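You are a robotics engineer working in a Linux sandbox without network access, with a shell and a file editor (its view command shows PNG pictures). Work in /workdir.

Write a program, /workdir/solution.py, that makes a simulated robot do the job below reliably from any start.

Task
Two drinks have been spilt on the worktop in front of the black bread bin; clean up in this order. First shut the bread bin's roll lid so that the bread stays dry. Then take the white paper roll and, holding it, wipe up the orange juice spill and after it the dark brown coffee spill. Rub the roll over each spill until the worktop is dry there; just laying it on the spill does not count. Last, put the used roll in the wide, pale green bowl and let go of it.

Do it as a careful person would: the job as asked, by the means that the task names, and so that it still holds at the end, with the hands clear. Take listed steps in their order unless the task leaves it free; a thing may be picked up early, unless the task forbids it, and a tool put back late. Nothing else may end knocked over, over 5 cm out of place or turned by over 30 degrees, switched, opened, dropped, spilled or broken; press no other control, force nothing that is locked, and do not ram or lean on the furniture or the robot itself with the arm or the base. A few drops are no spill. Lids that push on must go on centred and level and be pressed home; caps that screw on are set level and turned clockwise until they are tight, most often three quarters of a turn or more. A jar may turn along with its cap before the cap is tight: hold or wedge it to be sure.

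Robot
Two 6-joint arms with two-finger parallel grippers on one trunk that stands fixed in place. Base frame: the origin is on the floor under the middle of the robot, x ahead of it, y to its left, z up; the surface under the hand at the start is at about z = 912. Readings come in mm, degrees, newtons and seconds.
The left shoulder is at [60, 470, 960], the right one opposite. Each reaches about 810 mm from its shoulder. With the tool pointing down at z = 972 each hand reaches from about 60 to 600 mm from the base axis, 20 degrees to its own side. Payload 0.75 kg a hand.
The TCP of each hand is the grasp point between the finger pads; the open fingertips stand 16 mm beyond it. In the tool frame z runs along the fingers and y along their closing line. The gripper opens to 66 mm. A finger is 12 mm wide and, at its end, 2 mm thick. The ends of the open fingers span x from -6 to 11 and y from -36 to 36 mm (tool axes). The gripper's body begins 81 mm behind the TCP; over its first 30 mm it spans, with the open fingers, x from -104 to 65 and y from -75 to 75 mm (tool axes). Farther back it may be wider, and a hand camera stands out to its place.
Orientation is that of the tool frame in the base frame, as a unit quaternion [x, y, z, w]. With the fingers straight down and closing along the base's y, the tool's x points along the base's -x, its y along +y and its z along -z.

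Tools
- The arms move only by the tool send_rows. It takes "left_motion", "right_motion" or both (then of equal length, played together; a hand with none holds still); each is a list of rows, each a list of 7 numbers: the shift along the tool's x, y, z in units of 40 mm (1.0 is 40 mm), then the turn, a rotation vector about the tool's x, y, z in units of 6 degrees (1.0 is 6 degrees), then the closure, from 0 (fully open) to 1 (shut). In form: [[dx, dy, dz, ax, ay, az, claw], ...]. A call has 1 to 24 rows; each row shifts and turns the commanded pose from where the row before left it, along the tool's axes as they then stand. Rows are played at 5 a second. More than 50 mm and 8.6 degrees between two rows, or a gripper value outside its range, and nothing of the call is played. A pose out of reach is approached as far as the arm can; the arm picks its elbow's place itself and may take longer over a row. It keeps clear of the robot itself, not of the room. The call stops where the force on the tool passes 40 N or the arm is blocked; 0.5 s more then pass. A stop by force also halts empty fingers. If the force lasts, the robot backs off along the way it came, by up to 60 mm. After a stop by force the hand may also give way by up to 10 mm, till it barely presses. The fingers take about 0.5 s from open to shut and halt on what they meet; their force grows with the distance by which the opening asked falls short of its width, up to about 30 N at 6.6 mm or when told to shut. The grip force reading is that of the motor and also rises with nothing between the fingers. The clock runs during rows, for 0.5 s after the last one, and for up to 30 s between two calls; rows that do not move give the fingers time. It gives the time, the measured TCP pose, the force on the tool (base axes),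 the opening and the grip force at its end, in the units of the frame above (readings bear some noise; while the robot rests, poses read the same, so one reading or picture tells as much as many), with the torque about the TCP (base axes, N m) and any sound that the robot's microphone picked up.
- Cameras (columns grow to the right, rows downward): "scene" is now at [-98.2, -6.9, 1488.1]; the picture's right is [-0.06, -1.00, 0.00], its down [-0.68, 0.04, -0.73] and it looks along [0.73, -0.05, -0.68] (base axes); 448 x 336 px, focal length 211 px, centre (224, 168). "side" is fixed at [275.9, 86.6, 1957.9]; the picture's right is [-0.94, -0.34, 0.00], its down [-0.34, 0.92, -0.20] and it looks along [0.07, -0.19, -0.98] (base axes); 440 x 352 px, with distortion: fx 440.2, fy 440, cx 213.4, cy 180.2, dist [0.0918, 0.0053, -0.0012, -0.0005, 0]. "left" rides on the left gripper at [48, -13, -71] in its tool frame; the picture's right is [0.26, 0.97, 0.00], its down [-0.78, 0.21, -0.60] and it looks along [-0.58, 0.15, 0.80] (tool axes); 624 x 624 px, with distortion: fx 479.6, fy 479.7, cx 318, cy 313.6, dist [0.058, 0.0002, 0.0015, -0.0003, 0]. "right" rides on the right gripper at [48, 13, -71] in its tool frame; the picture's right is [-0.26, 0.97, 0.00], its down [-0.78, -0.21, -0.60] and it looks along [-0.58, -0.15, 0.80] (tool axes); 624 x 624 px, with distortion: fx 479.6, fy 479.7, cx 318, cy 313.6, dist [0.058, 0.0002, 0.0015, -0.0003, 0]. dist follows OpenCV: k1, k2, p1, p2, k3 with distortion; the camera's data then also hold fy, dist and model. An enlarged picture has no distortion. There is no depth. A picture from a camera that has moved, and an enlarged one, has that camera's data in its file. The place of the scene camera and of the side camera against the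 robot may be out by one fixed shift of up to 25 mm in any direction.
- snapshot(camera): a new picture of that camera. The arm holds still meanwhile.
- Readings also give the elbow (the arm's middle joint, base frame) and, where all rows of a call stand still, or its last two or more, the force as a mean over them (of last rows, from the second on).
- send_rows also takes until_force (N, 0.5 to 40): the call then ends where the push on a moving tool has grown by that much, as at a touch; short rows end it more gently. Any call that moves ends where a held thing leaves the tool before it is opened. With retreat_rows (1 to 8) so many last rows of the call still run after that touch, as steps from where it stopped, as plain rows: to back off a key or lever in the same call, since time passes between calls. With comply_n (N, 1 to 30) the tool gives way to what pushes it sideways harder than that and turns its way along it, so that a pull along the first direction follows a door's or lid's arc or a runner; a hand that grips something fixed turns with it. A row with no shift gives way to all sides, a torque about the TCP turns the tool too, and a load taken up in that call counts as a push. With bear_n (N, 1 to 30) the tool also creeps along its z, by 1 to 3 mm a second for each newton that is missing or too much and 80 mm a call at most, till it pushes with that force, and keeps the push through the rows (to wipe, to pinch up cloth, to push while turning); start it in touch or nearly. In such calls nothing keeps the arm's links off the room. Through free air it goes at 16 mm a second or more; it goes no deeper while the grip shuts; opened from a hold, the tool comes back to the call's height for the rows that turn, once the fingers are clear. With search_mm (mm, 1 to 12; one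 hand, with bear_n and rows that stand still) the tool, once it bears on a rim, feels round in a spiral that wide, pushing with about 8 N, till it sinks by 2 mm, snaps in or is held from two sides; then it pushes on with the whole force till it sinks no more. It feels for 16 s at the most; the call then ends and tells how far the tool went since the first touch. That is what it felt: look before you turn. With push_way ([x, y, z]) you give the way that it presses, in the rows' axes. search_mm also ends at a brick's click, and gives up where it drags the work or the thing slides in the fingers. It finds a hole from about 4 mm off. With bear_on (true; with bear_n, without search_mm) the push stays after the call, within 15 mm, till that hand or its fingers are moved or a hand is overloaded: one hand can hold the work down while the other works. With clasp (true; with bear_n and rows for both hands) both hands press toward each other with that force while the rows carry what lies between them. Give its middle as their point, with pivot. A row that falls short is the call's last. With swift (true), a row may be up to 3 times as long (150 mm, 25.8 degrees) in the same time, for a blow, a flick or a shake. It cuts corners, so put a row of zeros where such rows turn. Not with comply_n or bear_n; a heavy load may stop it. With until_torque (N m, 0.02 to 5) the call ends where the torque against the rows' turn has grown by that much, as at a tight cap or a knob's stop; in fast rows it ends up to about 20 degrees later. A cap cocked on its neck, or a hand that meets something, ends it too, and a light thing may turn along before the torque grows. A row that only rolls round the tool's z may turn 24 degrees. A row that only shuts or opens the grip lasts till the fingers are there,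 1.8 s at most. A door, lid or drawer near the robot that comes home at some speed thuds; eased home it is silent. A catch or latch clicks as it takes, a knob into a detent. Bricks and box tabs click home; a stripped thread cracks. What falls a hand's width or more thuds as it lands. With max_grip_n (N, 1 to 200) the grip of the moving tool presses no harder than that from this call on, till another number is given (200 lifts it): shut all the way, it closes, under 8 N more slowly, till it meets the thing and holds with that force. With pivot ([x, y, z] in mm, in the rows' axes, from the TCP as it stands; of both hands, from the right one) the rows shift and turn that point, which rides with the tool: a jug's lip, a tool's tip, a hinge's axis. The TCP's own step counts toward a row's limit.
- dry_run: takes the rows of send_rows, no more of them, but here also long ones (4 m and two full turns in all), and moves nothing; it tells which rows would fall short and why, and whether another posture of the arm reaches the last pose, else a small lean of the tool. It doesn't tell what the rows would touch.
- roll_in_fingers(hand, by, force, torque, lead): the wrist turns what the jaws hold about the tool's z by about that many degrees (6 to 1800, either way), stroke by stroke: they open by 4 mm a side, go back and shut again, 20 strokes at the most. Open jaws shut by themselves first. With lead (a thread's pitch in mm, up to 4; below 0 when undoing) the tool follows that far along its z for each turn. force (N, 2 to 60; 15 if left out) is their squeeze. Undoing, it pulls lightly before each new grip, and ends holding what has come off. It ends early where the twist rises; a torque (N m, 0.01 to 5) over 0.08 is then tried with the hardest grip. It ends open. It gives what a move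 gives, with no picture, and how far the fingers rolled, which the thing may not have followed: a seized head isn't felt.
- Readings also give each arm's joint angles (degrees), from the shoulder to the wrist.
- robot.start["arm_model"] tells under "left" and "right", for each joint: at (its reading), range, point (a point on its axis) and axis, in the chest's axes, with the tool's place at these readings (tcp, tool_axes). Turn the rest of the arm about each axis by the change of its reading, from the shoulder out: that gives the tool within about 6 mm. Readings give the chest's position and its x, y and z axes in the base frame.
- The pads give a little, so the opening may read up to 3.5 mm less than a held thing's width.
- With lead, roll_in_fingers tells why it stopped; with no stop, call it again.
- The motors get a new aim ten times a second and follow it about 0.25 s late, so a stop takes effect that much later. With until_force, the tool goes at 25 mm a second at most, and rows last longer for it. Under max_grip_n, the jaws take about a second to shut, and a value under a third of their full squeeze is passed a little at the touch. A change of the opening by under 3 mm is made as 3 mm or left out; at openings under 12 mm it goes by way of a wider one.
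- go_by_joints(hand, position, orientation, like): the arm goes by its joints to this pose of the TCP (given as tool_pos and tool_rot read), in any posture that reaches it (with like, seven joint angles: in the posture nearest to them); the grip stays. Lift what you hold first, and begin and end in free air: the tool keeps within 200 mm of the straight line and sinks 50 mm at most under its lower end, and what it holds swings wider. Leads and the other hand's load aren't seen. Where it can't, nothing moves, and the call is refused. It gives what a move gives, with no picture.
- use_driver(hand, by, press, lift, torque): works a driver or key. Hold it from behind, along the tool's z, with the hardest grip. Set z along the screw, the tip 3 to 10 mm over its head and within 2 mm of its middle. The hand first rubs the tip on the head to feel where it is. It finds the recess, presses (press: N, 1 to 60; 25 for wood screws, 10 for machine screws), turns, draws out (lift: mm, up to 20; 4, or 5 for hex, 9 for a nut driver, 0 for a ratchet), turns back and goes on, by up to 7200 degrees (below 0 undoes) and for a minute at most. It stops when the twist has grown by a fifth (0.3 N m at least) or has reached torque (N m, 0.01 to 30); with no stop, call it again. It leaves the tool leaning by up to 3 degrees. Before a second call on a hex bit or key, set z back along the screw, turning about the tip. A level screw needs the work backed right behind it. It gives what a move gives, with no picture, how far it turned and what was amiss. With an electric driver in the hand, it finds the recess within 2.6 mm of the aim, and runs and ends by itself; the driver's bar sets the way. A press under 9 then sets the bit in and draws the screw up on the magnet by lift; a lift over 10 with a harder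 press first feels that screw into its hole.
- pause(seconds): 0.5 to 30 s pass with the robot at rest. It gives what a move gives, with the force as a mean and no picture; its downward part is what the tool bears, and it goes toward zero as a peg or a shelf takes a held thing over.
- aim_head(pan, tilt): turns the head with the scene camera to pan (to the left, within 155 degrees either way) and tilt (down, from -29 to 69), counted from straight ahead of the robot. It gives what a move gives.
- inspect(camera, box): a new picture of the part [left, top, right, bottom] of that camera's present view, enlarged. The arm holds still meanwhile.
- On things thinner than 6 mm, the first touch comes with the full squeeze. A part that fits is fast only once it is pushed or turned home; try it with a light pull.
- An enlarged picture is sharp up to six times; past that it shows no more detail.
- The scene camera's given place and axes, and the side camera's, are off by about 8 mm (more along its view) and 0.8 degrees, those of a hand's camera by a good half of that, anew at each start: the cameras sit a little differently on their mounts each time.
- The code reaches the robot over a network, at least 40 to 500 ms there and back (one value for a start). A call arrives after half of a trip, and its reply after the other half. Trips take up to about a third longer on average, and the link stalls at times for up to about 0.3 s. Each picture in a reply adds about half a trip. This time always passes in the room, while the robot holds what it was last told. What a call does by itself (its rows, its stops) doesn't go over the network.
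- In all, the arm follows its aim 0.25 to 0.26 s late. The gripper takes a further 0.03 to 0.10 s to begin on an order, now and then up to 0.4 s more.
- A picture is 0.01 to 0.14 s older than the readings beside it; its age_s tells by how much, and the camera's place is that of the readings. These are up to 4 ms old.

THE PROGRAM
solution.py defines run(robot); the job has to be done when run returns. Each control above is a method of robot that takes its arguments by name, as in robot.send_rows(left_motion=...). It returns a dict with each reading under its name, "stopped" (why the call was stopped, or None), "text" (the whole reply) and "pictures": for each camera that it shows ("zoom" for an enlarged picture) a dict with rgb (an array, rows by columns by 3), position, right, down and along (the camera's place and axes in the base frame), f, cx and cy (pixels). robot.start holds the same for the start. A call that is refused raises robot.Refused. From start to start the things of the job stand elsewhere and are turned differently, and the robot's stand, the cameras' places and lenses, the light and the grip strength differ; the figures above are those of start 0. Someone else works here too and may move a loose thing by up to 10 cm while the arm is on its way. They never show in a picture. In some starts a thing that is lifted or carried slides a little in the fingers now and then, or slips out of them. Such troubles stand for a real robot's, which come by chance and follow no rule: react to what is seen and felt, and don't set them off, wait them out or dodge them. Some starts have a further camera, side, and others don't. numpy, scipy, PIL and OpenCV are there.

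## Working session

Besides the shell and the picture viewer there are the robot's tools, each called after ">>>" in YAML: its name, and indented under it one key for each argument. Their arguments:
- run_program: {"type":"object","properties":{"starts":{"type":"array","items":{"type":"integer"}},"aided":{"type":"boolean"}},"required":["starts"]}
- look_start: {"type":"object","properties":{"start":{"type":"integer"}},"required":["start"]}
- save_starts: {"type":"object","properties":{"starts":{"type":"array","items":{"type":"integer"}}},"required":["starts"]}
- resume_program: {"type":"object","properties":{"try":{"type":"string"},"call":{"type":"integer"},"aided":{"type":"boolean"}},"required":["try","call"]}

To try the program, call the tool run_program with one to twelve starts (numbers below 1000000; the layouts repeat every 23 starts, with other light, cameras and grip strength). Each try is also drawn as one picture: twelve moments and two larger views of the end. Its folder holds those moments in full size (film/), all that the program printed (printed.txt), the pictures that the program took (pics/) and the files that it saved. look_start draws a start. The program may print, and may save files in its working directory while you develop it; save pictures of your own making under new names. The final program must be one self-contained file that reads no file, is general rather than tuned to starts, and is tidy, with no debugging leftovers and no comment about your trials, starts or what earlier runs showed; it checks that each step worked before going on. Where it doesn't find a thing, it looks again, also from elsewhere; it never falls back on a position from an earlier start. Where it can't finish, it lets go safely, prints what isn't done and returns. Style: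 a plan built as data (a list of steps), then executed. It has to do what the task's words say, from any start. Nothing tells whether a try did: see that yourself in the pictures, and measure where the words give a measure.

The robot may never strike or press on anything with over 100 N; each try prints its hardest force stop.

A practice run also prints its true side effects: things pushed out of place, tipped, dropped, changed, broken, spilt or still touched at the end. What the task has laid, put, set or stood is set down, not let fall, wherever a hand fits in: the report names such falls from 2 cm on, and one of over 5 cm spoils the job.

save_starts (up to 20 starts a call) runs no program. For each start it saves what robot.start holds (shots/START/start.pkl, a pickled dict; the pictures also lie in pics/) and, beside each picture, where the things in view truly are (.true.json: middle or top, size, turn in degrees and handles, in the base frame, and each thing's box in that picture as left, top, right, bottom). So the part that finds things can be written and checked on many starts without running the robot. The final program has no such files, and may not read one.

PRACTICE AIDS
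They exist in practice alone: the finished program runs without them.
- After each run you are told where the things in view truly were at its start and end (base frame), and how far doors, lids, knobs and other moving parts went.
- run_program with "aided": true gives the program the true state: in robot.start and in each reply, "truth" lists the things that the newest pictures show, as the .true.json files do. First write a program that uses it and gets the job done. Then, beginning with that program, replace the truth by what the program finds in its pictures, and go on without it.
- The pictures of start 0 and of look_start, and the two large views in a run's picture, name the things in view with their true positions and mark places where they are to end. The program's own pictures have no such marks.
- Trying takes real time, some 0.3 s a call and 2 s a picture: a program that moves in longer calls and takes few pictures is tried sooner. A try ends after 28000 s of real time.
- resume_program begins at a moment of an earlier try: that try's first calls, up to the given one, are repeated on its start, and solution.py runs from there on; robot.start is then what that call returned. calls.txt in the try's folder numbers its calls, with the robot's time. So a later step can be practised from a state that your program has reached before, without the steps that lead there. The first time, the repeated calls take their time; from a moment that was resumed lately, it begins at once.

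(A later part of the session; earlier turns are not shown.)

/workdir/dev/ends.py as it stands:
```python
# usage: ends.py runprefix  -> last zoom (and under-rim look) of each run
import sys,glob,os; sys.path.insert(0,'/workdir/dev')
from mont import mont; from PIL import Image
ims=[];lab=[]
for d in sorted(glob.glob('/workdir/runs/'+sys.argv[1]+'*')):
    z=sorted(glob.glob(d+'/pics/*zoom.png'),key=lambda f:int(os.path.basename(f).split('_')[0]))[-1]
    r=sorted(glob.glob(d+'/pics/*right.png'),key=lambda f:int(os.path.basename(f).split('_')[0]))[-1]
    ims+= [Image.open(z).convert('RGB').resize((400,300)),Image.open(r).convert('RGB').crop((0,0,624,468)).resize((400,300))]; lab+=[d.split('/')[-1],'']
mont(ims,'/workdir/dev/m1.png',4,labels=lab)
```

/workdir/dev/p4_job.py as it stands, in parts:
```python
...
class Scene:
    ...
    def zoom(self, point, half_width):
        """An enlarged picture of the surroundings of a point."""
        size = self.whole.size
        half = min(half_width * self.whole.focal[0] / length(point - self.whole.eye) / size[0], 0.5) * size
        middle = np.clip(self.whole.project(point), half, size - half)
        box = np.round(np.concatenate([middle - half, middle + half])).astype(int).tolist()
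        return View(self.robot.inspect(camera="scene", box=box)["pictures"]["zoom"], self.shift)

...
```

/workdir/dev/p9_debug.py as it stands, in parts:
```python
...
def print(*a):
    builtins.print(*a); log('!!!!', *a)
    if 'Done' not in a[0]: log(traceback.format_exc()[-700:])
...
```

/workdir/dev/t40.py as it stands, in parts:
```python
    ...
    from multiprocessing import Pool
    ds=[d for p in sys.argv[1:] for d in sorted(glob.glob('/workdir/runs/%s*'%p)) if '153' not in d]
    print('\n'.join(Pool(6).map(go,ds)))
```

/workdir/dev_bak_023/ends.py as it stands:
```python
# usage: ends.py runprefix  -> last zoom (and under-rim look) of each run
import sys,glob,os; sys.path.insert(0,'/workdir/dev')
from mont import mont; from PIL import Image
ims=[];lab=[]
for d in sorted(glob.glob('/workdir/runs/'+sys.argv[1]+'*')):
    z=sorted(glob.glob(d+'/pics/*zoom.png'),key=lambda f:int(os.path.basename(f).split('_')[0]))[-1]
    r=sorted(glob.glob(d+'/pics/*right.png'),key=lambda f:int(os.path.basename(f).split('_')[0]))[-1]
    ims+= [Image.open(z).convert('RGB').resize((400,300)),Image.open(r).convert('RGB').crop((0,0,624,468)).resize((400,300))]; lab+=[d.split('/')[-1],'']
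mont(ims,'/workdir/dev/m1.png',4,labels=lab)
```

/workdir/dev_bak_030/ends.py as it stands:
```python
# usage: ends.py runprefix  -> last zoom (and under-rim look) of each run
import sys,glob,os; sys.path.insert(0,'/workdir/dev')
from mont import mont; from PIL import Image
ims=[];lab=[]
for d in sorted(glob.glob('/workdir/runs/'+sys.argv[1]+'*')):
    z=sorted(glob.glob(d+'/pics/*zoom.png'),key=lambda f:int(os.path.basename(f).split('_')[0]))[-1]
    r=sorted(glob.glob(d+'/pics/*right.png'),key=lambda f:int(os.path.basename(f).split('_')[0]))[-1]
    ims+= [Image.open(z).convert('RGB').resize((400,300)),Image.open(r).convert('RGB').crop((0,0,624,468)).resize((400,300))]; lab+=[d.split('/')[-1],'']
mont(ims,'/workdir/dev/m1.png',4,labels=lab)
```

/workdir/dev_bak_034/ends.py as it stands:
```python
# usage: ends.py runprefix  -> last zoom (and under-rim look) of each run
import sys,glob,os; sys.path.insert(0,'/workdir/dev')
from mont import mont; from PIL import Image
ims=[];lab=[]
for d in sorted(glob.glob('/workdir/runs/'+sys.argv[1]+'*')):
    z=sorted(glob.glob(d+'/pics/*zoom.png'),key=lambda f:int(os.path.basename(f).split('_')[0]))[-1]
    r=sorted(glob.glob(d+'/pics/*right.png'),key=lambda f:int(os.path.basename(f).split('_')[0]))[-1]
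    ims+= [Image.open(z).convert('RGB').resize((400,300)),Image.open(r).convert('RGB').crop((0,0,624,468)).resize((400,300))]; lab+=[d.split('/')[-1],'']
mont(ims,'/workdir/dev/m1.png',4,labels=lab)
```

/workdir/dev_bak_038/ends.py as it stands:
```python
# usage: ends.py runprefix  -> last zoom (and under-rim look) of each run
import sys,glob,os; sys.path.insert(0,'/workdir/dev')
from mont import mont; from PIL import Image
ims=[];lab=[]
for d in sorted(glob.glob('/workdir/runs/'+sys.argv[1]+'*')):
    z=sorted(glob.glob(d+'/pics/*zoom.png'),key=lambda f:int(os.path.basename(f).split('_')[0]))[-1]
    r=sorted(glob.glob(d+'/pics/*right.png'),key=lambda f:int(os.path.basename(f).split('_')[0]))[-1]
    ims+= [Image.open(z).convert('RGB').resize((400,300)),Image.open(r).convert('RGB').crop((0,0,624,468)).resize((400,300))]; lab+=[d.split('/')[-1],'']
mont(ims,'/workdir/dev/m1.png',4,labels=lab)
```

```bash
cd /workdir && python3 dev/ends.py 045 && cd dev && sed -i "s/ if '153' not in d\]/]/" t40.py && python3 t40.py 045; grep -A32 "> put_in_bowl 0" ../runs/045_start733/log.txt | cut -c1-175; grep "sight_core\|fit_core\|< grasp" ../runs/045_start153/log.txt ../runs/045_start730/log.txt | grep -v "> sight" | cut -c1-110
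```

```text
144 29:9.8/-2/1160 113:9.4/-1/1116 115:9.8/-2/1112 141:9.8/-1/196 152:9.8/-0/96 163:9.8/5/0 194:9.4/5/0 195:9.8/4/20 196:9.8/5/12
145 30:10.2/-2/1168 118:9.8/-1/1144 145:9.8/-2/280 156:9.8/-1/112 167:9.8/2/60 177:9.8/6/0 208:9.4/7/0 209:10.2/6/0 210:9.8/6/0
153 29:9.8/-1/1172 140:9.8/-1/1148 142:9.8/-1/1148 144:9.8/-1/1144 178:9.8/2/0 196:9.8/2/0 224:9.4/2/0 225:9.4/2/0 226:9.8/2/0
204 29:9.8/-2/1168 103:9.4/-1/1116 127:9.8/-2/172 139:9.8/0/76 151:9.4/5/0 161:9.8/7/0 192:9.4/8/0 193:9.8/6/0 194:9.8/7/0
590 30:10.2/-1/1168 140:9.8/-1/584 142:9.8/-1/584 177:10.2/-1/32 202:10.2/-0/0 211:10.2/1/0 237:10.2/1/0 238:9.8/1/0 239:10.2/1/0
710 29:9.8/-2/1132 155:9.8/-2/212 166:9.8/-1/88 177:9.8/0/92 187:9.8/3/12 198:9.8/6/0 229:9.8/7/0 230:9.8/6/0 231:9.8/7/0
730 30:9.8/-2/1160 111:9.8/-1/1168 138:9.8/-2/148 149:9.4/1/160 160:9.8/5/16 171:9.8/7/0 203:9.4/7/0 204:9.8/6/12 205:9.8/7/8
733 30:10.2/-2/1188 188:9.8/-1/0 199:10.2/-1/0 209:10.2/1/0 243:9.8/2/0 252:9.6/2/0 272:9.4/3/0 273:10.2/2/0 274:9.8/2/0
> put_in_bowl 0
   174 l 14  t 438.7 tcp [303.5, 468.4, 1184.7] aim [ 300.  470. 1190.] F [11.1, -0.1, 8.2] gap 66.1  
   175 l 0  t 439.5 tcp [303.4, 470.0, 1184.7] aim [ 300.  470. 1190.] F [5.2, 0.0, 1.2] gap 66.1  
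   176 r 8  t 441.8 tcp [540.9, -338.4, 1060.0] aim [ 542.1 -332.  1074.5] F [-6.6, -1.7, -8.9] gap 30.4  
   177 r 2  t 442.8 tcp [541.3, -338.0, 1076.3] aim [ 542.1 -332.  1089. ] F [-8.9, -2.6, -9.0] gap 30.4  
   178 inspect scene
   179 r 8  t 445.2 tcp [499.5, -298.3, 1075.2] aim [ 496.4 -293.1 1089. ] F [17.1, 4.7, 5.3] gap 30.4  
   180 inspect scene
   181 r 8  t 447.6 tcp [451.9, -259.3, 1077.7] aim [ 450.1 -255.  1089. ] F [15.3, 6.7, 4.9] gap 30.4  
   182 inspect scene
   183 r 8  t 450.0 tcp [406.1, -220.8, 1077.8] aim [ 403.8 -216.8 1089. ] F [13.8, 8.8, 4.5] gap 30.1  
   184 inspect scene
   185 r 8  t 452.5 tcp [358.2, -181.9, 1079.4] aim [ 357.2 -179.  1089. ] F [12.6, 10.1, 4.1] gap 29.7  
   186 inspect scene
   187 r 2  t 453.7 tcp [346.5, -172.3, 1079.0] aim [ 345.4 -169.  1089. ] F [10.2, 10.1, 2.0] gap 29.7  
   188 inspect scene
> set_down right 1021.5
   189 r 9  t 456.3 tcp [343.2, -173.9, 1033.3] aim [ 345.4 -169.  1035.5] F [5.2, 6.2, 3.9] gap 29.7  
   190 r 11 B t 459.1 tcp [343.9, -173.3, 1026.7] aim [ 345.4 -169.  1035.5] F [3.2, 4.3, 7.7] gap 29.7  
< set_down None off [ -1.8 -13.6] z 1012.5 bowl [ 329.8 -132. ] front [ 612.2 -159.8] -1.8 {'juice': 0, 'coffee': 0}
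   191 inspect scene
> let_go right
   192 r 1  t 460.1 tcp [343.9, -173.8, 1026.5] aim [ 345.4 -169.  1030.2] F [0.4, 0.1, -1.7] gap 29.7  
   193 r 1  t 460.9 tcp [342.4, -175.8, 1026.5] aim [ 345.4 -169.  1033.7] F [-3.3, -3.9, -6.2] gap 29.7  
   194 r 1  t 461.8 tcp [341.9, -176.6, 1027.1] aim [ 345.4 -169.  1037.2] F [-5.5, -5.4, -7.4] gap 29.7  
   195 r 1  t 462.6 tcp [342.2, -176.3, 1029.8] aim [ 345.4 -169.  1040.7] F [-4.2, -5.6, -7.6] gap 29.7  
   196 r 4  t 463.5 tcp [342.2, -176.0, 1032.5] aim [ 345.4 -169.  1040.7] F [-1.7, 0.7, 1.8] gap 51.4 ['stops so far: 1, the hardest at 40 N', 'stopped in row 1 (right hand):
!!!! put the roll in the bowl: stopped: stopped in row 1 (right hand): the force on the tool passed its limit at 40 N (the readings are from after the stop); the commanded pos
File "solution.py", line 977, in let_go
    arm.back_out()
    ~~~~~~~~~~~~^^
  File "solution.py", line 535, in back_out
    self.grip(0.0)
../runs/045_start153/log.txt:< sight_core [ 481.2   22.2 1012. ] off [-2.8 -5.8] z None bowl [ 343.9 -166.6] f
../runs/045_start153/log.txt:< sight_core [ 481.2   22.2 1012. ] off [-2.8 -5.8] z None bowl [ 343.9 -166.6] f
../runs/045_start153/log.txt:< sight_core [ 481.2   22.7 1012. ] off [-2.8 -5.8] z None bowl [ 343.9 -166.6] f
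../runs/045_start153/log.txt:< grasp None off [-13.8   1.7] z 1017.0 bowl [ 343.9 -166.6] front [ 615.6 -173.5
../runs/045_start730/log.txt:< fit_core [ 474.7   48.8 1006.5]
../runs/045_start730/log.txt:< sight_core [ 474.7   48.8 1006.5] off [41.2 -6.2] z None bowl [ 356.1 -164.2] f
../runs/045_start730/log.txt:< fit_core [ 475.2   48.8 1009.5]
../runs/045_start730/log.txt:< sight_core [ 475.2   48.8 1009.5] off [41.2 -6.2] z None bowl [ 356.1 -164.2] f
../runs/045_start730/log.txt:< fit_core [ 474.2   47.3 1011. ]
../runs/045_start730/log.txt:< sight_core [ 474.2   47.3 1011. ] off [41.2 -6.2] z None bowl [ 356.1 -164.2] f
../runs/045_start730/log.txt:< grasp None off [30.2 -7.7] z 1017.9 bowl [ 356.6 -164.2] front [ 624.2 -168.9] 
```

View /workdir/dev/m1.png

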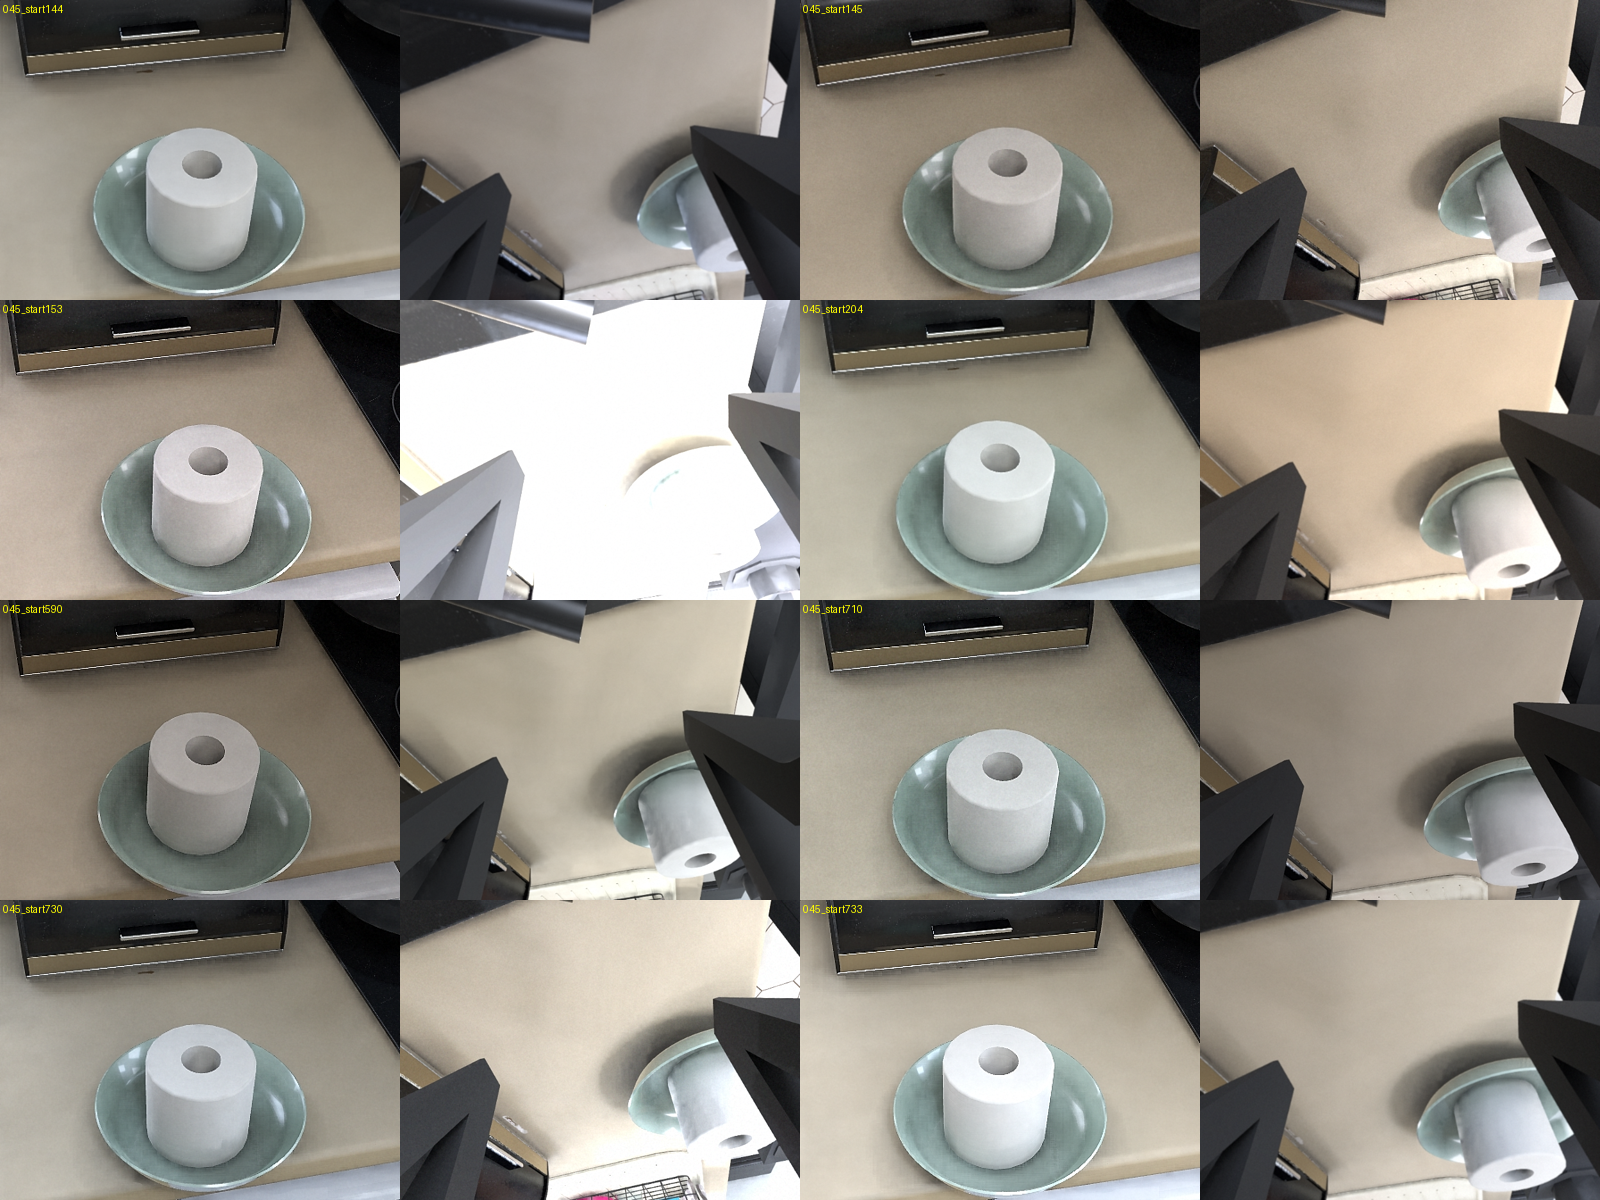

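```bash
cd /workdir && for s in 590 733 204; do echo == $s; awk '/> check_spill coffee/{f=1} /> put_in_bowl/{f=0} f' runs/045_start$s/log.txt | grep "^< check_spill\|^> rub\|^< rub \|fit_roll\|ease_bowl coffee\|!!!!" | cut -c1-150 | head -16; done; python3 - <<'E'
import glob
from PIL import Image, ImageDraw
L=[('590',(115,142,177,202)),('733',(150,188,199,209)),('153',(110,144,178,196)),('204',(70,103,127,139))]
W,H=400,300
im=Image.new('RGB',(W*4,H*4))
for r,(s,ns) in enumerate(L):
    fs=sorted(glob.glob(f'runs/045_start{s}/pics/*zoom.png'))
    for c,n in enumerate(ns):
        f=min(fs,key=lambda f:abs(int(f.split('/')[-1][:3])-n))
        a=Image.open(f).convert('RGB').resize((W,H)); ImageDraw.Draw(a).text((3,3),s+' '+f.split('/')[-1][:3],fill='yellow')
        im.paste(a,(c*W,r*H))
im.save('dev/m2.png')
E
```

```text
== 590
< fit_roll [ 462.6 -257.3] 0
< check_spill [8708] off [5.3 6. ] z 1016.3 bowl [ 323.5 -156.7] front [ 600.4 -178.5] -2.2 {'juice': 0, 'coffee': 9212}
> rub coffee None [4173] 6
< rub None off [5.3 6. ] z 1016.3 bowl [ 323.5 -156.7] front [ 600.4 -178.5] -2.2 {'juice': 0, 'coffee': 520}
< fit_roll [ 514.1 -313.1] 0
< check_spill [9248] off [4.8 4. ] z 1016.9 bowl [ 323.5 -156.7] front [ 600.7 -178.5] -2.4 {'juice': 0, 'coffee': 356}
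> ease_bowl coffee None
< fit_roll [455.5 -29. ] 3
< check_spill [8289] off [2.3 4. ] z 1016.3 bowl [ 316.  -164.2] front [ 600.7 -178.5] -2.4 {'juice': 0, 'coffee': 344}
> rub coffee None [52] 4
< rub None off [2.3 4. ] z 1016.3 bowl [ 316.  -164.2] front [ 600.7 -178.5] -2.4 {'juice': 0, 'coffee': 136}
> rub_along_bin coffee None [34]
< fit_roll [ 506.8 -312.5] 3
< check_spill [9213] off [4.8 4.5] z 1017.5 bowl [ 315.5 -164.7] front [ 600.9 -178.5] -2.4 {'juice': 0, 'coffee': 84}
> ease_bowl coffee None
> rub coffee None [0] 4
== 733
< fit_roll [ 462.4 -243.2] 0
< check_spill [8624] off [ -2.3 -13.1] z 1011.2 bowl [ 328.3 -132. ] front [ 609.8 -159.7] -0.9 {'juice': 0, 'coffee': 12656}
> rub coffee None [3920] 6
< rub None off [ -2.3 -13.1] z 1011.2 bowl [ 328.3 -132. ] front [ 609.8 -159.7] -0.9 {'juice': 0, 'coffee': 436}
< fit_roll [ 523.4 -299.3] 0
< check_spill [9213] off [ -1.3 -13.1] z 1012.3 bowl [ 327.8 -132. ] front [ 609.1 -159.7] -1.3 {'juice': 0, 'coffee': 208}
> ease_bowl coffee None
> rub coffee None [0] 4
< rub None off [ -1.3 -13.1] z 1012.3 bowl [ 327.8 -132. ] front [ 609.1 -159.7] -1.3 {'juice': 0, 'coffee': 208}
> rub_along_bin coffee None [52]
< fit_roll [ 522.7 -299. ] 0
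< check_spill [9212] off [ -1.8 -13.6] z 1012.2 bowl [ 327.8 -132. ] front [ 609.4 -159.7] -1.3 {'juice': 0, 'coffee': 100}
> ease_bowl coffee None
> rub coffee None [0] 4
< rub None off [ -1.8 -13.6] z 1012.2 bowl [ 327.8 -132. ] front [ 609.4 -159.7] -1.3 {'juice': 0, 'coffee': 100}
> rub_along_bin coffee None [25]
== 204
< fit_roll [ 459.1 -246.3] 0
< check_spill [8761] off [ 7.7 -8.6] z 1015.5 bowl [ 316.5 -139.7] front [ 600.5 -166.7] -0.8 {'juice': 0, 'coffee': 13172}
> rub coffee None [4004] 6
< rub None off [ 7.7 -8.6] z 1015.5 bowl [ 316.5 -139.7] front [ 600.5 -166.7] -0.8 {'juice': 0, 'coffee': 392}
< fit_roll [ 514.9 -300.4] 0
< check_spill [9349] off [ 9.7 -9.1] z 1016.9 bowl [ 316.  -139.7] front [ 599.9 -166.7] -1.0 {'juice': 0, 'coffee': 328}
> ease_bowl coffee None
> rub coffee None [0] 4
< rub None off [ 9.7 -9.1] z 1016.9 bowl [ 316.  -139.7] front [ 599.9 -166.7] -1.0 {'juice': 0, 'coffee': 328}
> rub_along_bin coffee None [82]
< fit_roll [ 518.2 -299.6] 0
< check_spill [9350] off [ 8.7 -9.6] z 1017.6 bowl [ 316.  -139.2] front [ 601.6 -166.7] -1.4 {'juice': 0, 'coffee': 156}
> ease_bowl coffee None
> rub coffee None [0] 4
< rub None off [ 8.7 -9.6] z 1017.6 bowl [ 316.  -139.2] front [ 601.6 -166.7] -1.4 {'juice': 0, 'coffee': 156}
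> rub_along_bin coffee None [39]
```

View /workdir/dev/m2.png

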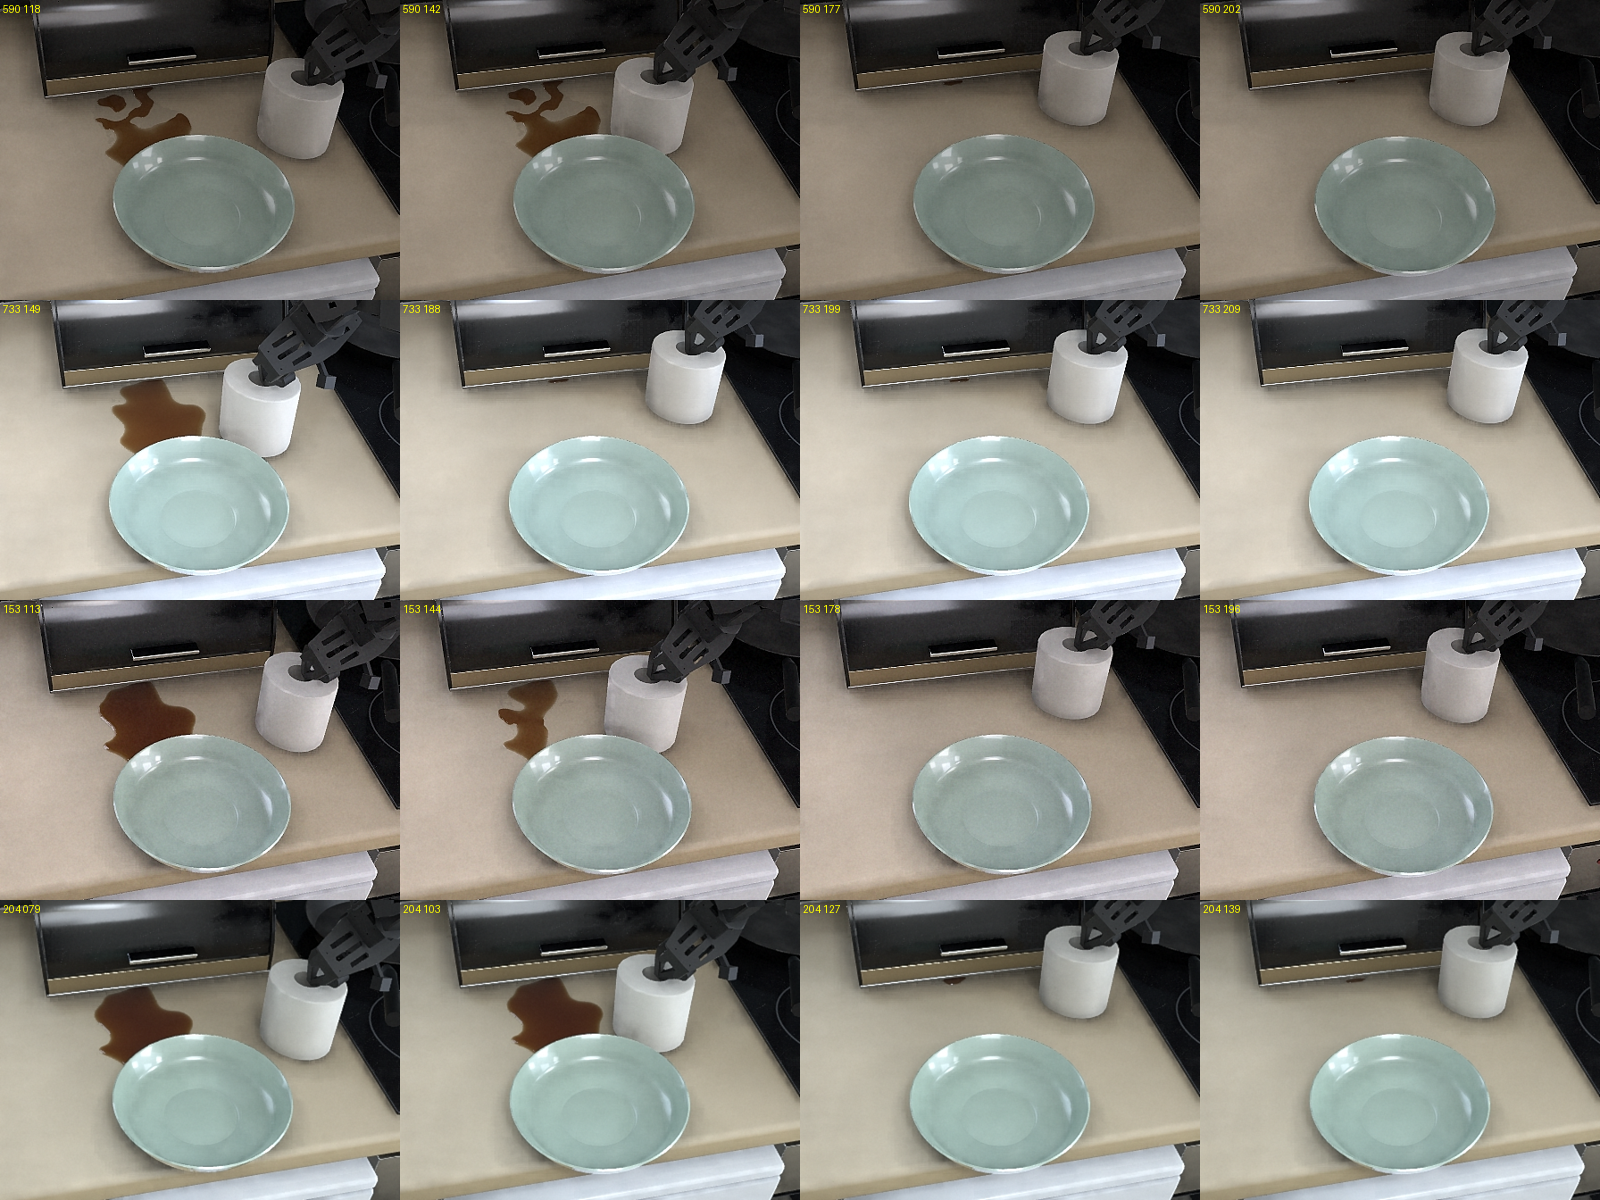

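```bash
cd /workdir && echo == 590; awk '/< take_roll/{f=1} /> rub juice/{f=0} f' runs/045_start590/log.txt | cut -c1-135 | head -40; echo == 733;  awk '/< take_roll/{f=1} /> check_spill coffee/{f=0} f' runs/045_start733/log.txt | grep -v "^   " | grep "check_spill\|> rub\|fit_roll\|!!!\|carry\|ease" | cut -c1-140 | head -40; echo == 153;  awk '/< take_roll/{f=1} /> check_spill coffee/{f=0} f' runs/045_start153/log.txt | grep "< check_spill\|> rub\|fit_roll\|!!!\|carry\|ease" | cut -c1-140 | head -40
```

```text
== 590
< take_roll None off [-3.7  8.2] z 1016.6 bowl [ 334.  -169.7] front [ 600.3 -178.5] -2.0 {'juice': 15192, 'coffee': 12592}
> wipe 0
> carry right [ 456. -294.] 24.98
   69 r 2  t 94.0 tcp [531.2, -49.3, 1025.1] aim [ 533.4  -50.2 1037.3] F [-19.8, -16.4, -8.2] gap 29.7  
   70 r 1  t 94.9 tcp [531.9, -49.4, 1031.1] aim [ 533.4  -50.2 1043.8] F [-19.2, -16.7, -8.7] gap 30.0  
   71 r 3  t 96.1 tcp [535.8, -48.7, 1024.0] aim [ 533.4  -50.2 1058.8] F [21.7, 16.6, 4.1] gap 29.7  
   72 r 3  t 97.4 tcp [535.6, -48.8, 1050.9] aim [ 533.4  -50.2 1081.4] F [-4.7, -5.7, -9.4] gap 29.7  
   73 r 10  t 100.0 tcp [531.4, -144.3, 1053.9] aim [ 528.9 -149.  1081.4] F [17.5, 13.2, 3.3] gap 29.7  
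   74 r 8  t 102.3 tcp [524.5, -243.8, 1057.3] aim [ 522.5 -246.5 1081.4] F [15.2, 8.9, 2.6] gap 29.4  
   75 r 7  t 104.4 tcp [468.5, -312.4, 1065.8] aim [ 466.2 -315.7 1081.4] F [12.0, 4.7, 2.2] gap 29.4  
> set_down right 1016.6
   76 r 8  t 106.6 tcp [465.5, -316.4, 1031.5] aim [ 466.2 -315.7 1036.2] F [-4.1, -2.0, -0.1] gap 29.1  
   77 r 11 B t 109.5 tcp [467.1, -315.7, 1021.8] aim [ 466.2 -315.7 1036.2] F [-0.8, -0.1, 5.3] gap 28.8  
< set_down None off [-3.7  8.2] z 1016.6 bowl [ 334.  -169.7] front [ 600.3 -178.5] -2.0 {'juice': 15192, 'coffee': 12592}
< carry None off [-3.7  8.2] z 1016.6 bowl [ 334.  -169.7] front [ 600.3 -178.5] -2.0 {'juice': 15192, 'coffee': 12592}
   78 r 1 B t 110.3 tcp [467.0, -315.8, 1021.7] aim [ 466.2 -315.7 1021.8] F [5.0, 1.2, 8.1] gap 28.8  
> check_spill juice
   79 inspect scene
> look_at_held_roll right 
< fit_roll [ 447.8 -291.6] 6
< look_at_held_roll None off [0.8 7. ] z 1016.6 bowl [ 334.  -169.7] front [ 600.6 -178.5] -2.1 {'juice': 15192, 'coffee': 12592}
< check_spill [8759] off [0.8 7. ] z 1021.7 bowl [ 334.  -169.7] front [ 600.6 -178.5] -2.1 {'juice': 15036, 'coffee': 12592}
== 733
> carry right [ 468. -276.] 26.75
< carry None off [ -8.8 -10.6] z 1015.4 bowl [ 344.8 -153.5] front [ 609.2 -159.7] -1.0 {'juice': 16004, 'coffee': 12512}
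> check_spill juice
< fit_roll [ 460.7 -269.6] 15
!!!! wipe up the juice: the roll had turned in the fingers
  File "solution.py", line 1026, in check_spill
< fit_roll [ 473.5 -271. ] 0
< fit_roll [ 484.9 -272.6] 3
> check_spill juice
< fit_roll [ 485.3 -272.8] 0
< check_spill [8858] off [ -2.3 -11.9] z 1012.3 bowl [ 342.8 -153.5] front [ 609.1 -159.7] -1.2 {'juice': 15612, 'coffee': 12512}
> rub juice coffee [3903] 6
> check_spill juice
< fit_roll [ 472.3 -323.3] 0
< check_spill [8924] off [ -3.8 -10.1] z 1011.4 bowl [ 342.8 -153.5] front [ 609.3 -159.7] -1.1 {'juice': 820, 'coffee': 12512}
> check_spill juice
< fit_roll [ 475.1 -249.7] -3
< check_spill [8794] off [ -3.8 -10.1] z 1010.3 bowl [ 342.8 -153.5] front [ 609.4 -159.7] -1.1 {'juice': 820, 'coffee': 12512}
> ease_bowl juice coffee
> check_spill juice
< fit_roll [ 435.3 -294.2] 3
< check_spill [8606] off [  1.2 -10.1] z 1010.5 bowl [ 328.3 -132. ] front [ 609.3 -159.7] -1.2 {'juice': 820, 'coffee': 12512}
< ease_bowl None off [  1.2 -10.1] z 1010.5 bowl [ 328.3 -132. ] front [ 609.3 -159.7] -1.2 {'juice': 820, 'coffee': 12512}
> rub juice coffee [205] 4
> check_spill juice
< fit_roll [ 464.1 -314.7] 0
< check_spill [8833] off [  1.2 -14.1] z 1011.2 bowl [ 327.8 -132. ] front [ 609.3 -159.7] -1.2 {'juice': 0, 'coffee': 12512}
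> check_spill juice
< fit_roll [ 462.4 -247.7] 3
< check_spill [8636] off [  0.2 -10.1] z 1010.2 bowl [ 328.3 -132. ] front [ 609.6 -159.7] -1.0 {'juice': 0, 'coffee': 12512}
== 153
> carry right [ 476. -292.] 23.27
< carry None off [-13.8   1.7] z 1017.0 bowl [ 343.9 -166.6] front [ 615.6 -173.5] -0.8 {'juice': 19520, 'coffee': 13092}
< fit_roll [ 483.6 -294.4] 6
< check_spill [8773] off [-17.1   3.2] z 1022.9 bowl [ 343.4 -166.6] front [ 616.  -173.5] -1.0 {'juice': 19468, 'coffee': 13092}
> rub juice coffee [4867] 6
< fit_roll [ 479.8 -328.1] 0
< check_spill [8901] off [-13.8   1.7] z 1016.0 bowl [ 343.4 -166.6] front [ 616.  -173.5] -1.0 {'juice': 1936, 'coffee': 13092}
< fit_roll [ 473.  -258.3] -3
< check_spill [8727] off [-12.1   1.2] z 1015.5 bowl [ 343.4 -166.6] front [ 616.1 -173.5] -1.0 {'juice': 1936, 'coffee': 13092}
> ease_bowl juice coffee
< fit_roll [ 439.2 -315.7] 0
< check_spill [8557] off [-12.1   1.2] z 1016.2 bowl [ 338.4 -159.1] front [ 616.1 -173.5] -1.0 {'juice': 1868, 'coffee': 13092}
< ease_bowl None off [-12.1   1.2] z 1016.2 bowl [ 338.4 -159.1] front [ 616.1 -173.5] -1.0 {'juice': 1868, 'coffee': 13092}
> rub juice coffee [467] 4
< fit_roll [ 470.1 -328.2] 3
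< check_spill [8820] off [-3.1  1.7] z 1016.6 bowl [ 338.4 -159.1] front [ 616.  -173.5] -1.0 {'juice': 948, 'coffee': 13092}
< fit_roll [ 482.4 -260.2] 0
< check_spill [8691] off [-6.1  1.7] z 1016.7 bowl [ 338.4 -159.1] front [ 616.1 -173.5] -1.0 {'juice': 948, 'coffee': 13092}
> ease_bowl juice coffee
< fit_roll [ 494.5 -248.9] 6
< check_spill [8752] off [-4.6 -0.3] z 1016.9 bowl [ 334.9 -157.6] front [ 616.  -173.5] -1.0 {'juice': 896, 'coffee': 13092}
< ease_bowl None off [-4.6 -0.3] z 1016.9 bowl [ 334.9 -157.6] front [ 616.  -173.5] -1.0 {'juice': 896, 'coffee': 13092}
> rub juice coffee [224] 4
< fit_roll [ 483.1 -327. ] 3
< check_spill [8881] off [-6.1 -0.3] z 1016.5 bowl [ 334.9 -158.1] front [ 615.9 -173.5] -1.0 {'juice': 704, 'coffee': 13092}
< fit_roll [ 482.1 -260.7] 0
< check_spill [8692] off [-7.1  0.2] z 1016.8 bowl [ 334.9 -158.1] front [ 615.9 -173.5] -1.0 {'juice': 704, 'coffee': 13092}
> ease_bowl juice coffee
< ease_bowl None off [-7.1  0.2] z 1016.8 bowl [ 334.9 -158.1] front [ 615.9 -173.5] -1.0 {'juice': 704, 'coffee': 13092}
> rub juice None [176] 4
< fit_roll [ 477.7 -326.6] 6
< check_spill [8914] off [-7.1  0.7] z 1016.2 bowl [ 334.9 -158.1] front [ 615.8 -173.5] -0.9 {'juice': 0, 'coffee': 13092}
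< fit_roll [ 478.4 -257.6] 0
< check_spill [8667] off [-4.1  0.2] z 1016.6 bowl [ 335.4 -158.1] front [ 616.  -173.5] -1.0 {'juice': 0, 'coffee': 13092}
```

```bash
cd /workdir && python3 - <<'E'
import glob
from PIL import Image, ImageDraw
W,H=266,200
im=Image.new('RGB',(W*6,H*6))
for r,(s,lo) in enumerate((('590',50),('733',50),('153',45))):
    fs=[f for f in sorted(glob.glob(f'runs/045_start{s}/pics/*zoom.png')) if int(f.split('/')[-1][:3])>lo][:12]
    for i,f in enumerate(fs):
        a=Image.open(f).convert('RGB').resize((W,H)); ImageDraw.Draw(a).text((3,3),s+' '+f.split('/')[-1][:3],fill='yellow')
        im.paste(a,((i%6)*W,(2*r+i//6)*H))
im.save('dev/m2.png')
E
```

```text
(no output)
```

View /workdir/dev/m2.png

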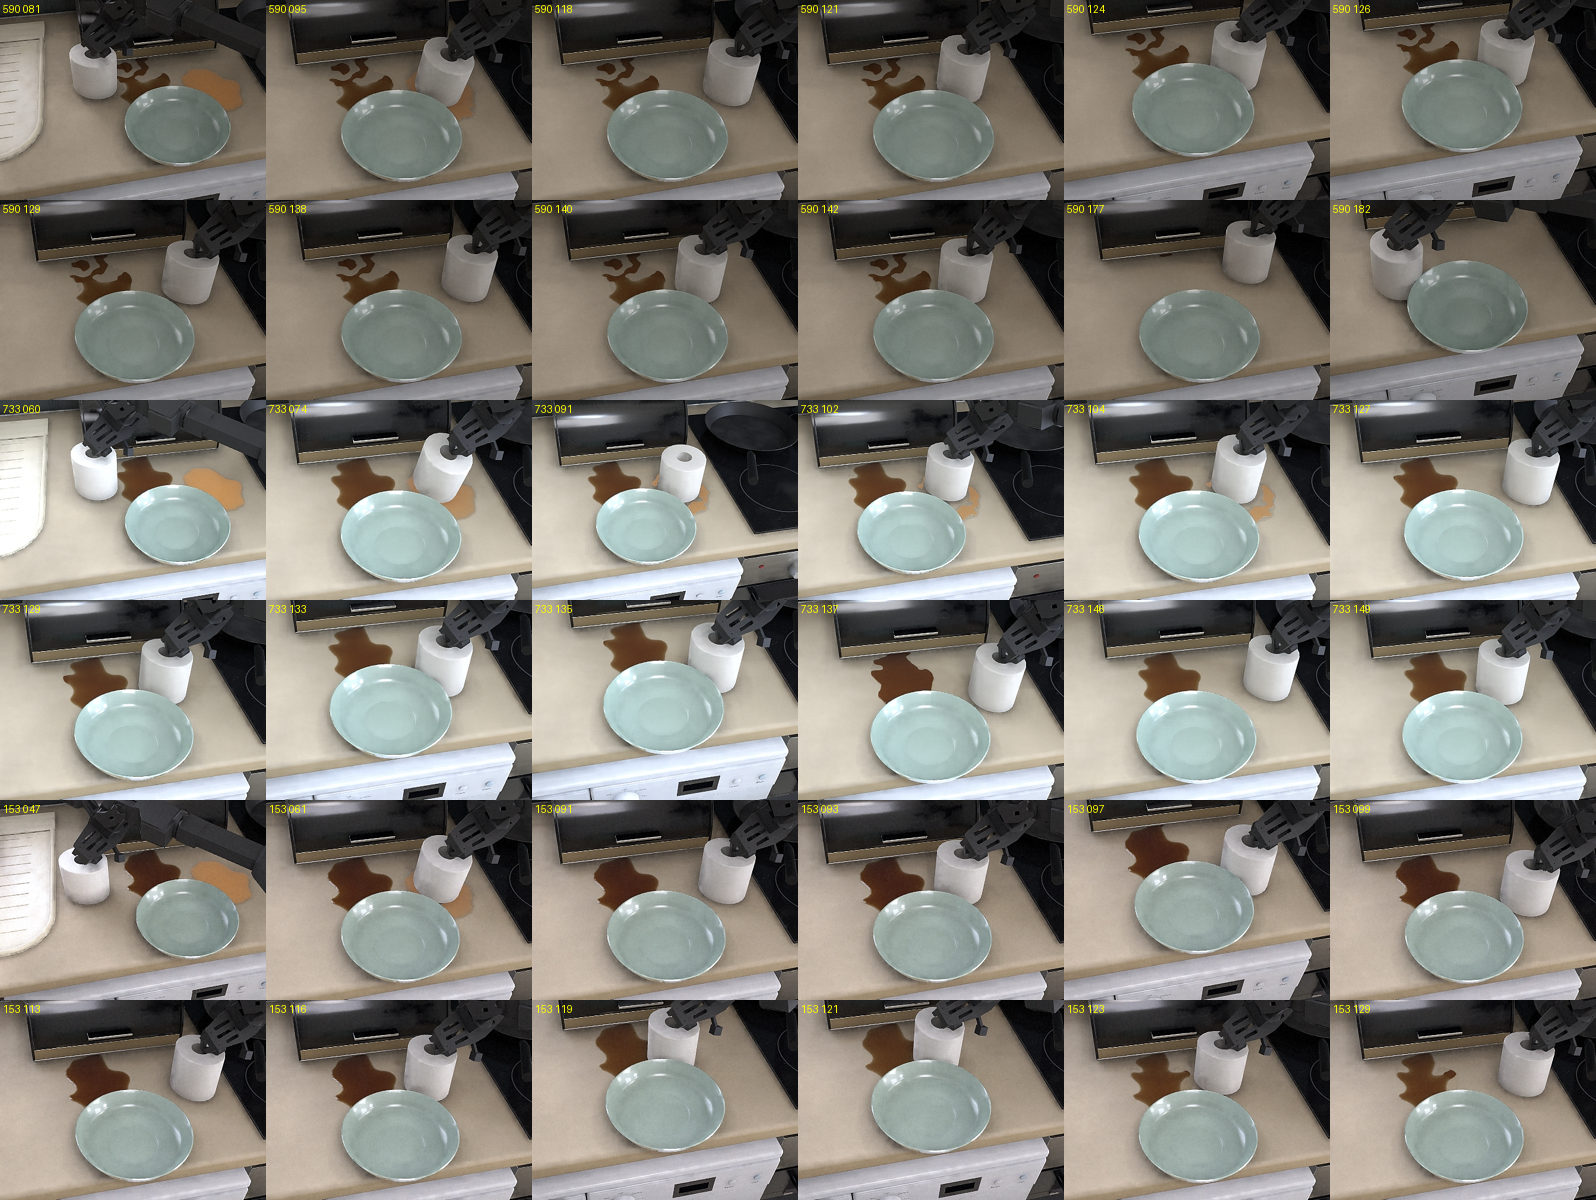

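```bash
cd /workdir && python3 - <<'E'
import glob
from PIL import Image, ImageDraw
im=Image.new('RGB',(1600,760))
for r,s in enumerate(('153','590')):
    fs=sorted(glob.glob(f'runs/045_start{s}/map_*.png'))
    sel=[fs[0],fs[2],fs[6]] if s=='153' else [fs[0],fs[2]]
    for i,f in enumerate(sel):
        a=Image.open(f).convert('RGB').crop((30,40,230,230)).resize((400,380),Image.NEAREST); ImageDraw.Draw(a).text((3,3),s+' '+f[-7:-4],fill='yellow'); im.paste(a,(i*400,r*380))
fs=sorted(glob.glob('runs/045_start590/pics/*zoom.png')); print([f[-12:-9] for f in fs[:9]])
for f,p in zip([f for f in fs if 28<int(f[-12:-9])<80][-3:],((1200,0),(800,380),(1200,380))):
    a=Image.open(f).convert('RGB').resize((400,300)); ImageDraw.Draw(a).text((3,3),'590 '+f[-12:-9],fill='yellow'); im.paste(a,p)
im.save('dev/m2.png')
E
grep "> grasp\|< fit_core\|!!!!\|> fetch" runs/045_start590/log.txt runs/045_start733/log.txt | cut -c1-120 | head -24
```

```text
['008', '010', '016', '030', '032', '048', '081', '095', '118']
runs/045_start590/log.txt:> grasp right [476.5  24.5] 36
runs/045_start590/log.txt:< fit_core [ 474.3   30.2 1023. ]
runs/045_start590/log.txt:!!!! take the paper roll: the roll's core is not where it was
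runs/045_start590/log.txt:> grasp right [508.5 -31. ] 34
runs/045_start590/log.txt:< fit_core [ 512.8  -19.8 1016. ]
runs/045_start590/log.txt:< fit_core [ 516.8  -20.3 1012. ]
runs/045_start590/log.txt:< fit_core [ 512.8  -25.8 1018. ]
runs/045_start590/log.txt:< fit_core [ 517.8  -20.8 1012. ]
runs/045_start590/log.txt:< fit_core [ 514.3  -24.8 1017. ]
runs/045_start590/log.txt:< fit_core [ 513.3  -25.3 1018. ]
runs/045_start590/log.txt:!!!! Done.
runs/045_start733/log.txt:> grasp right [460.5  39.5] 34
runs/045_start733/log.txt:< fit_core [ 453.2   28.9 1016. ]
runs/045_start733/log.txt:!!!! take the paper roll: the roll's core is not where it was
runs/045_start733/log.txt:> grasp right [505.5 -11. ] 34
runs/045_start733/log.txt:< fit_core [ 498.2  -25.1 1020. ]
runs/045_start733/log.txt:< fit_core [ 500.2  -27.6 1018.5]
runs/045_start733/log.txt:< fit_core [ 503.7  -25.1 1014. ]
runs/045_start733/log.txt:< fit_core [ 505.2  -24.1 1012.5]
runs/045_start733/log.txt:!!!! wipe up the juice: the roll had turned in the fingers
runs/045_start733/log.txt:> grasp right [ 473.5 -271. ] 30
runs/045_start733/log.txt:< fit_core [ 471.2 -286.1 1016.5]
runs/045_start733/log.txt:< fit_core [ 480.2 -286.6 1009. ]
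runs/045_start733/log.txt:< fit_core [ 482.2 -287.6 1009.5]
```

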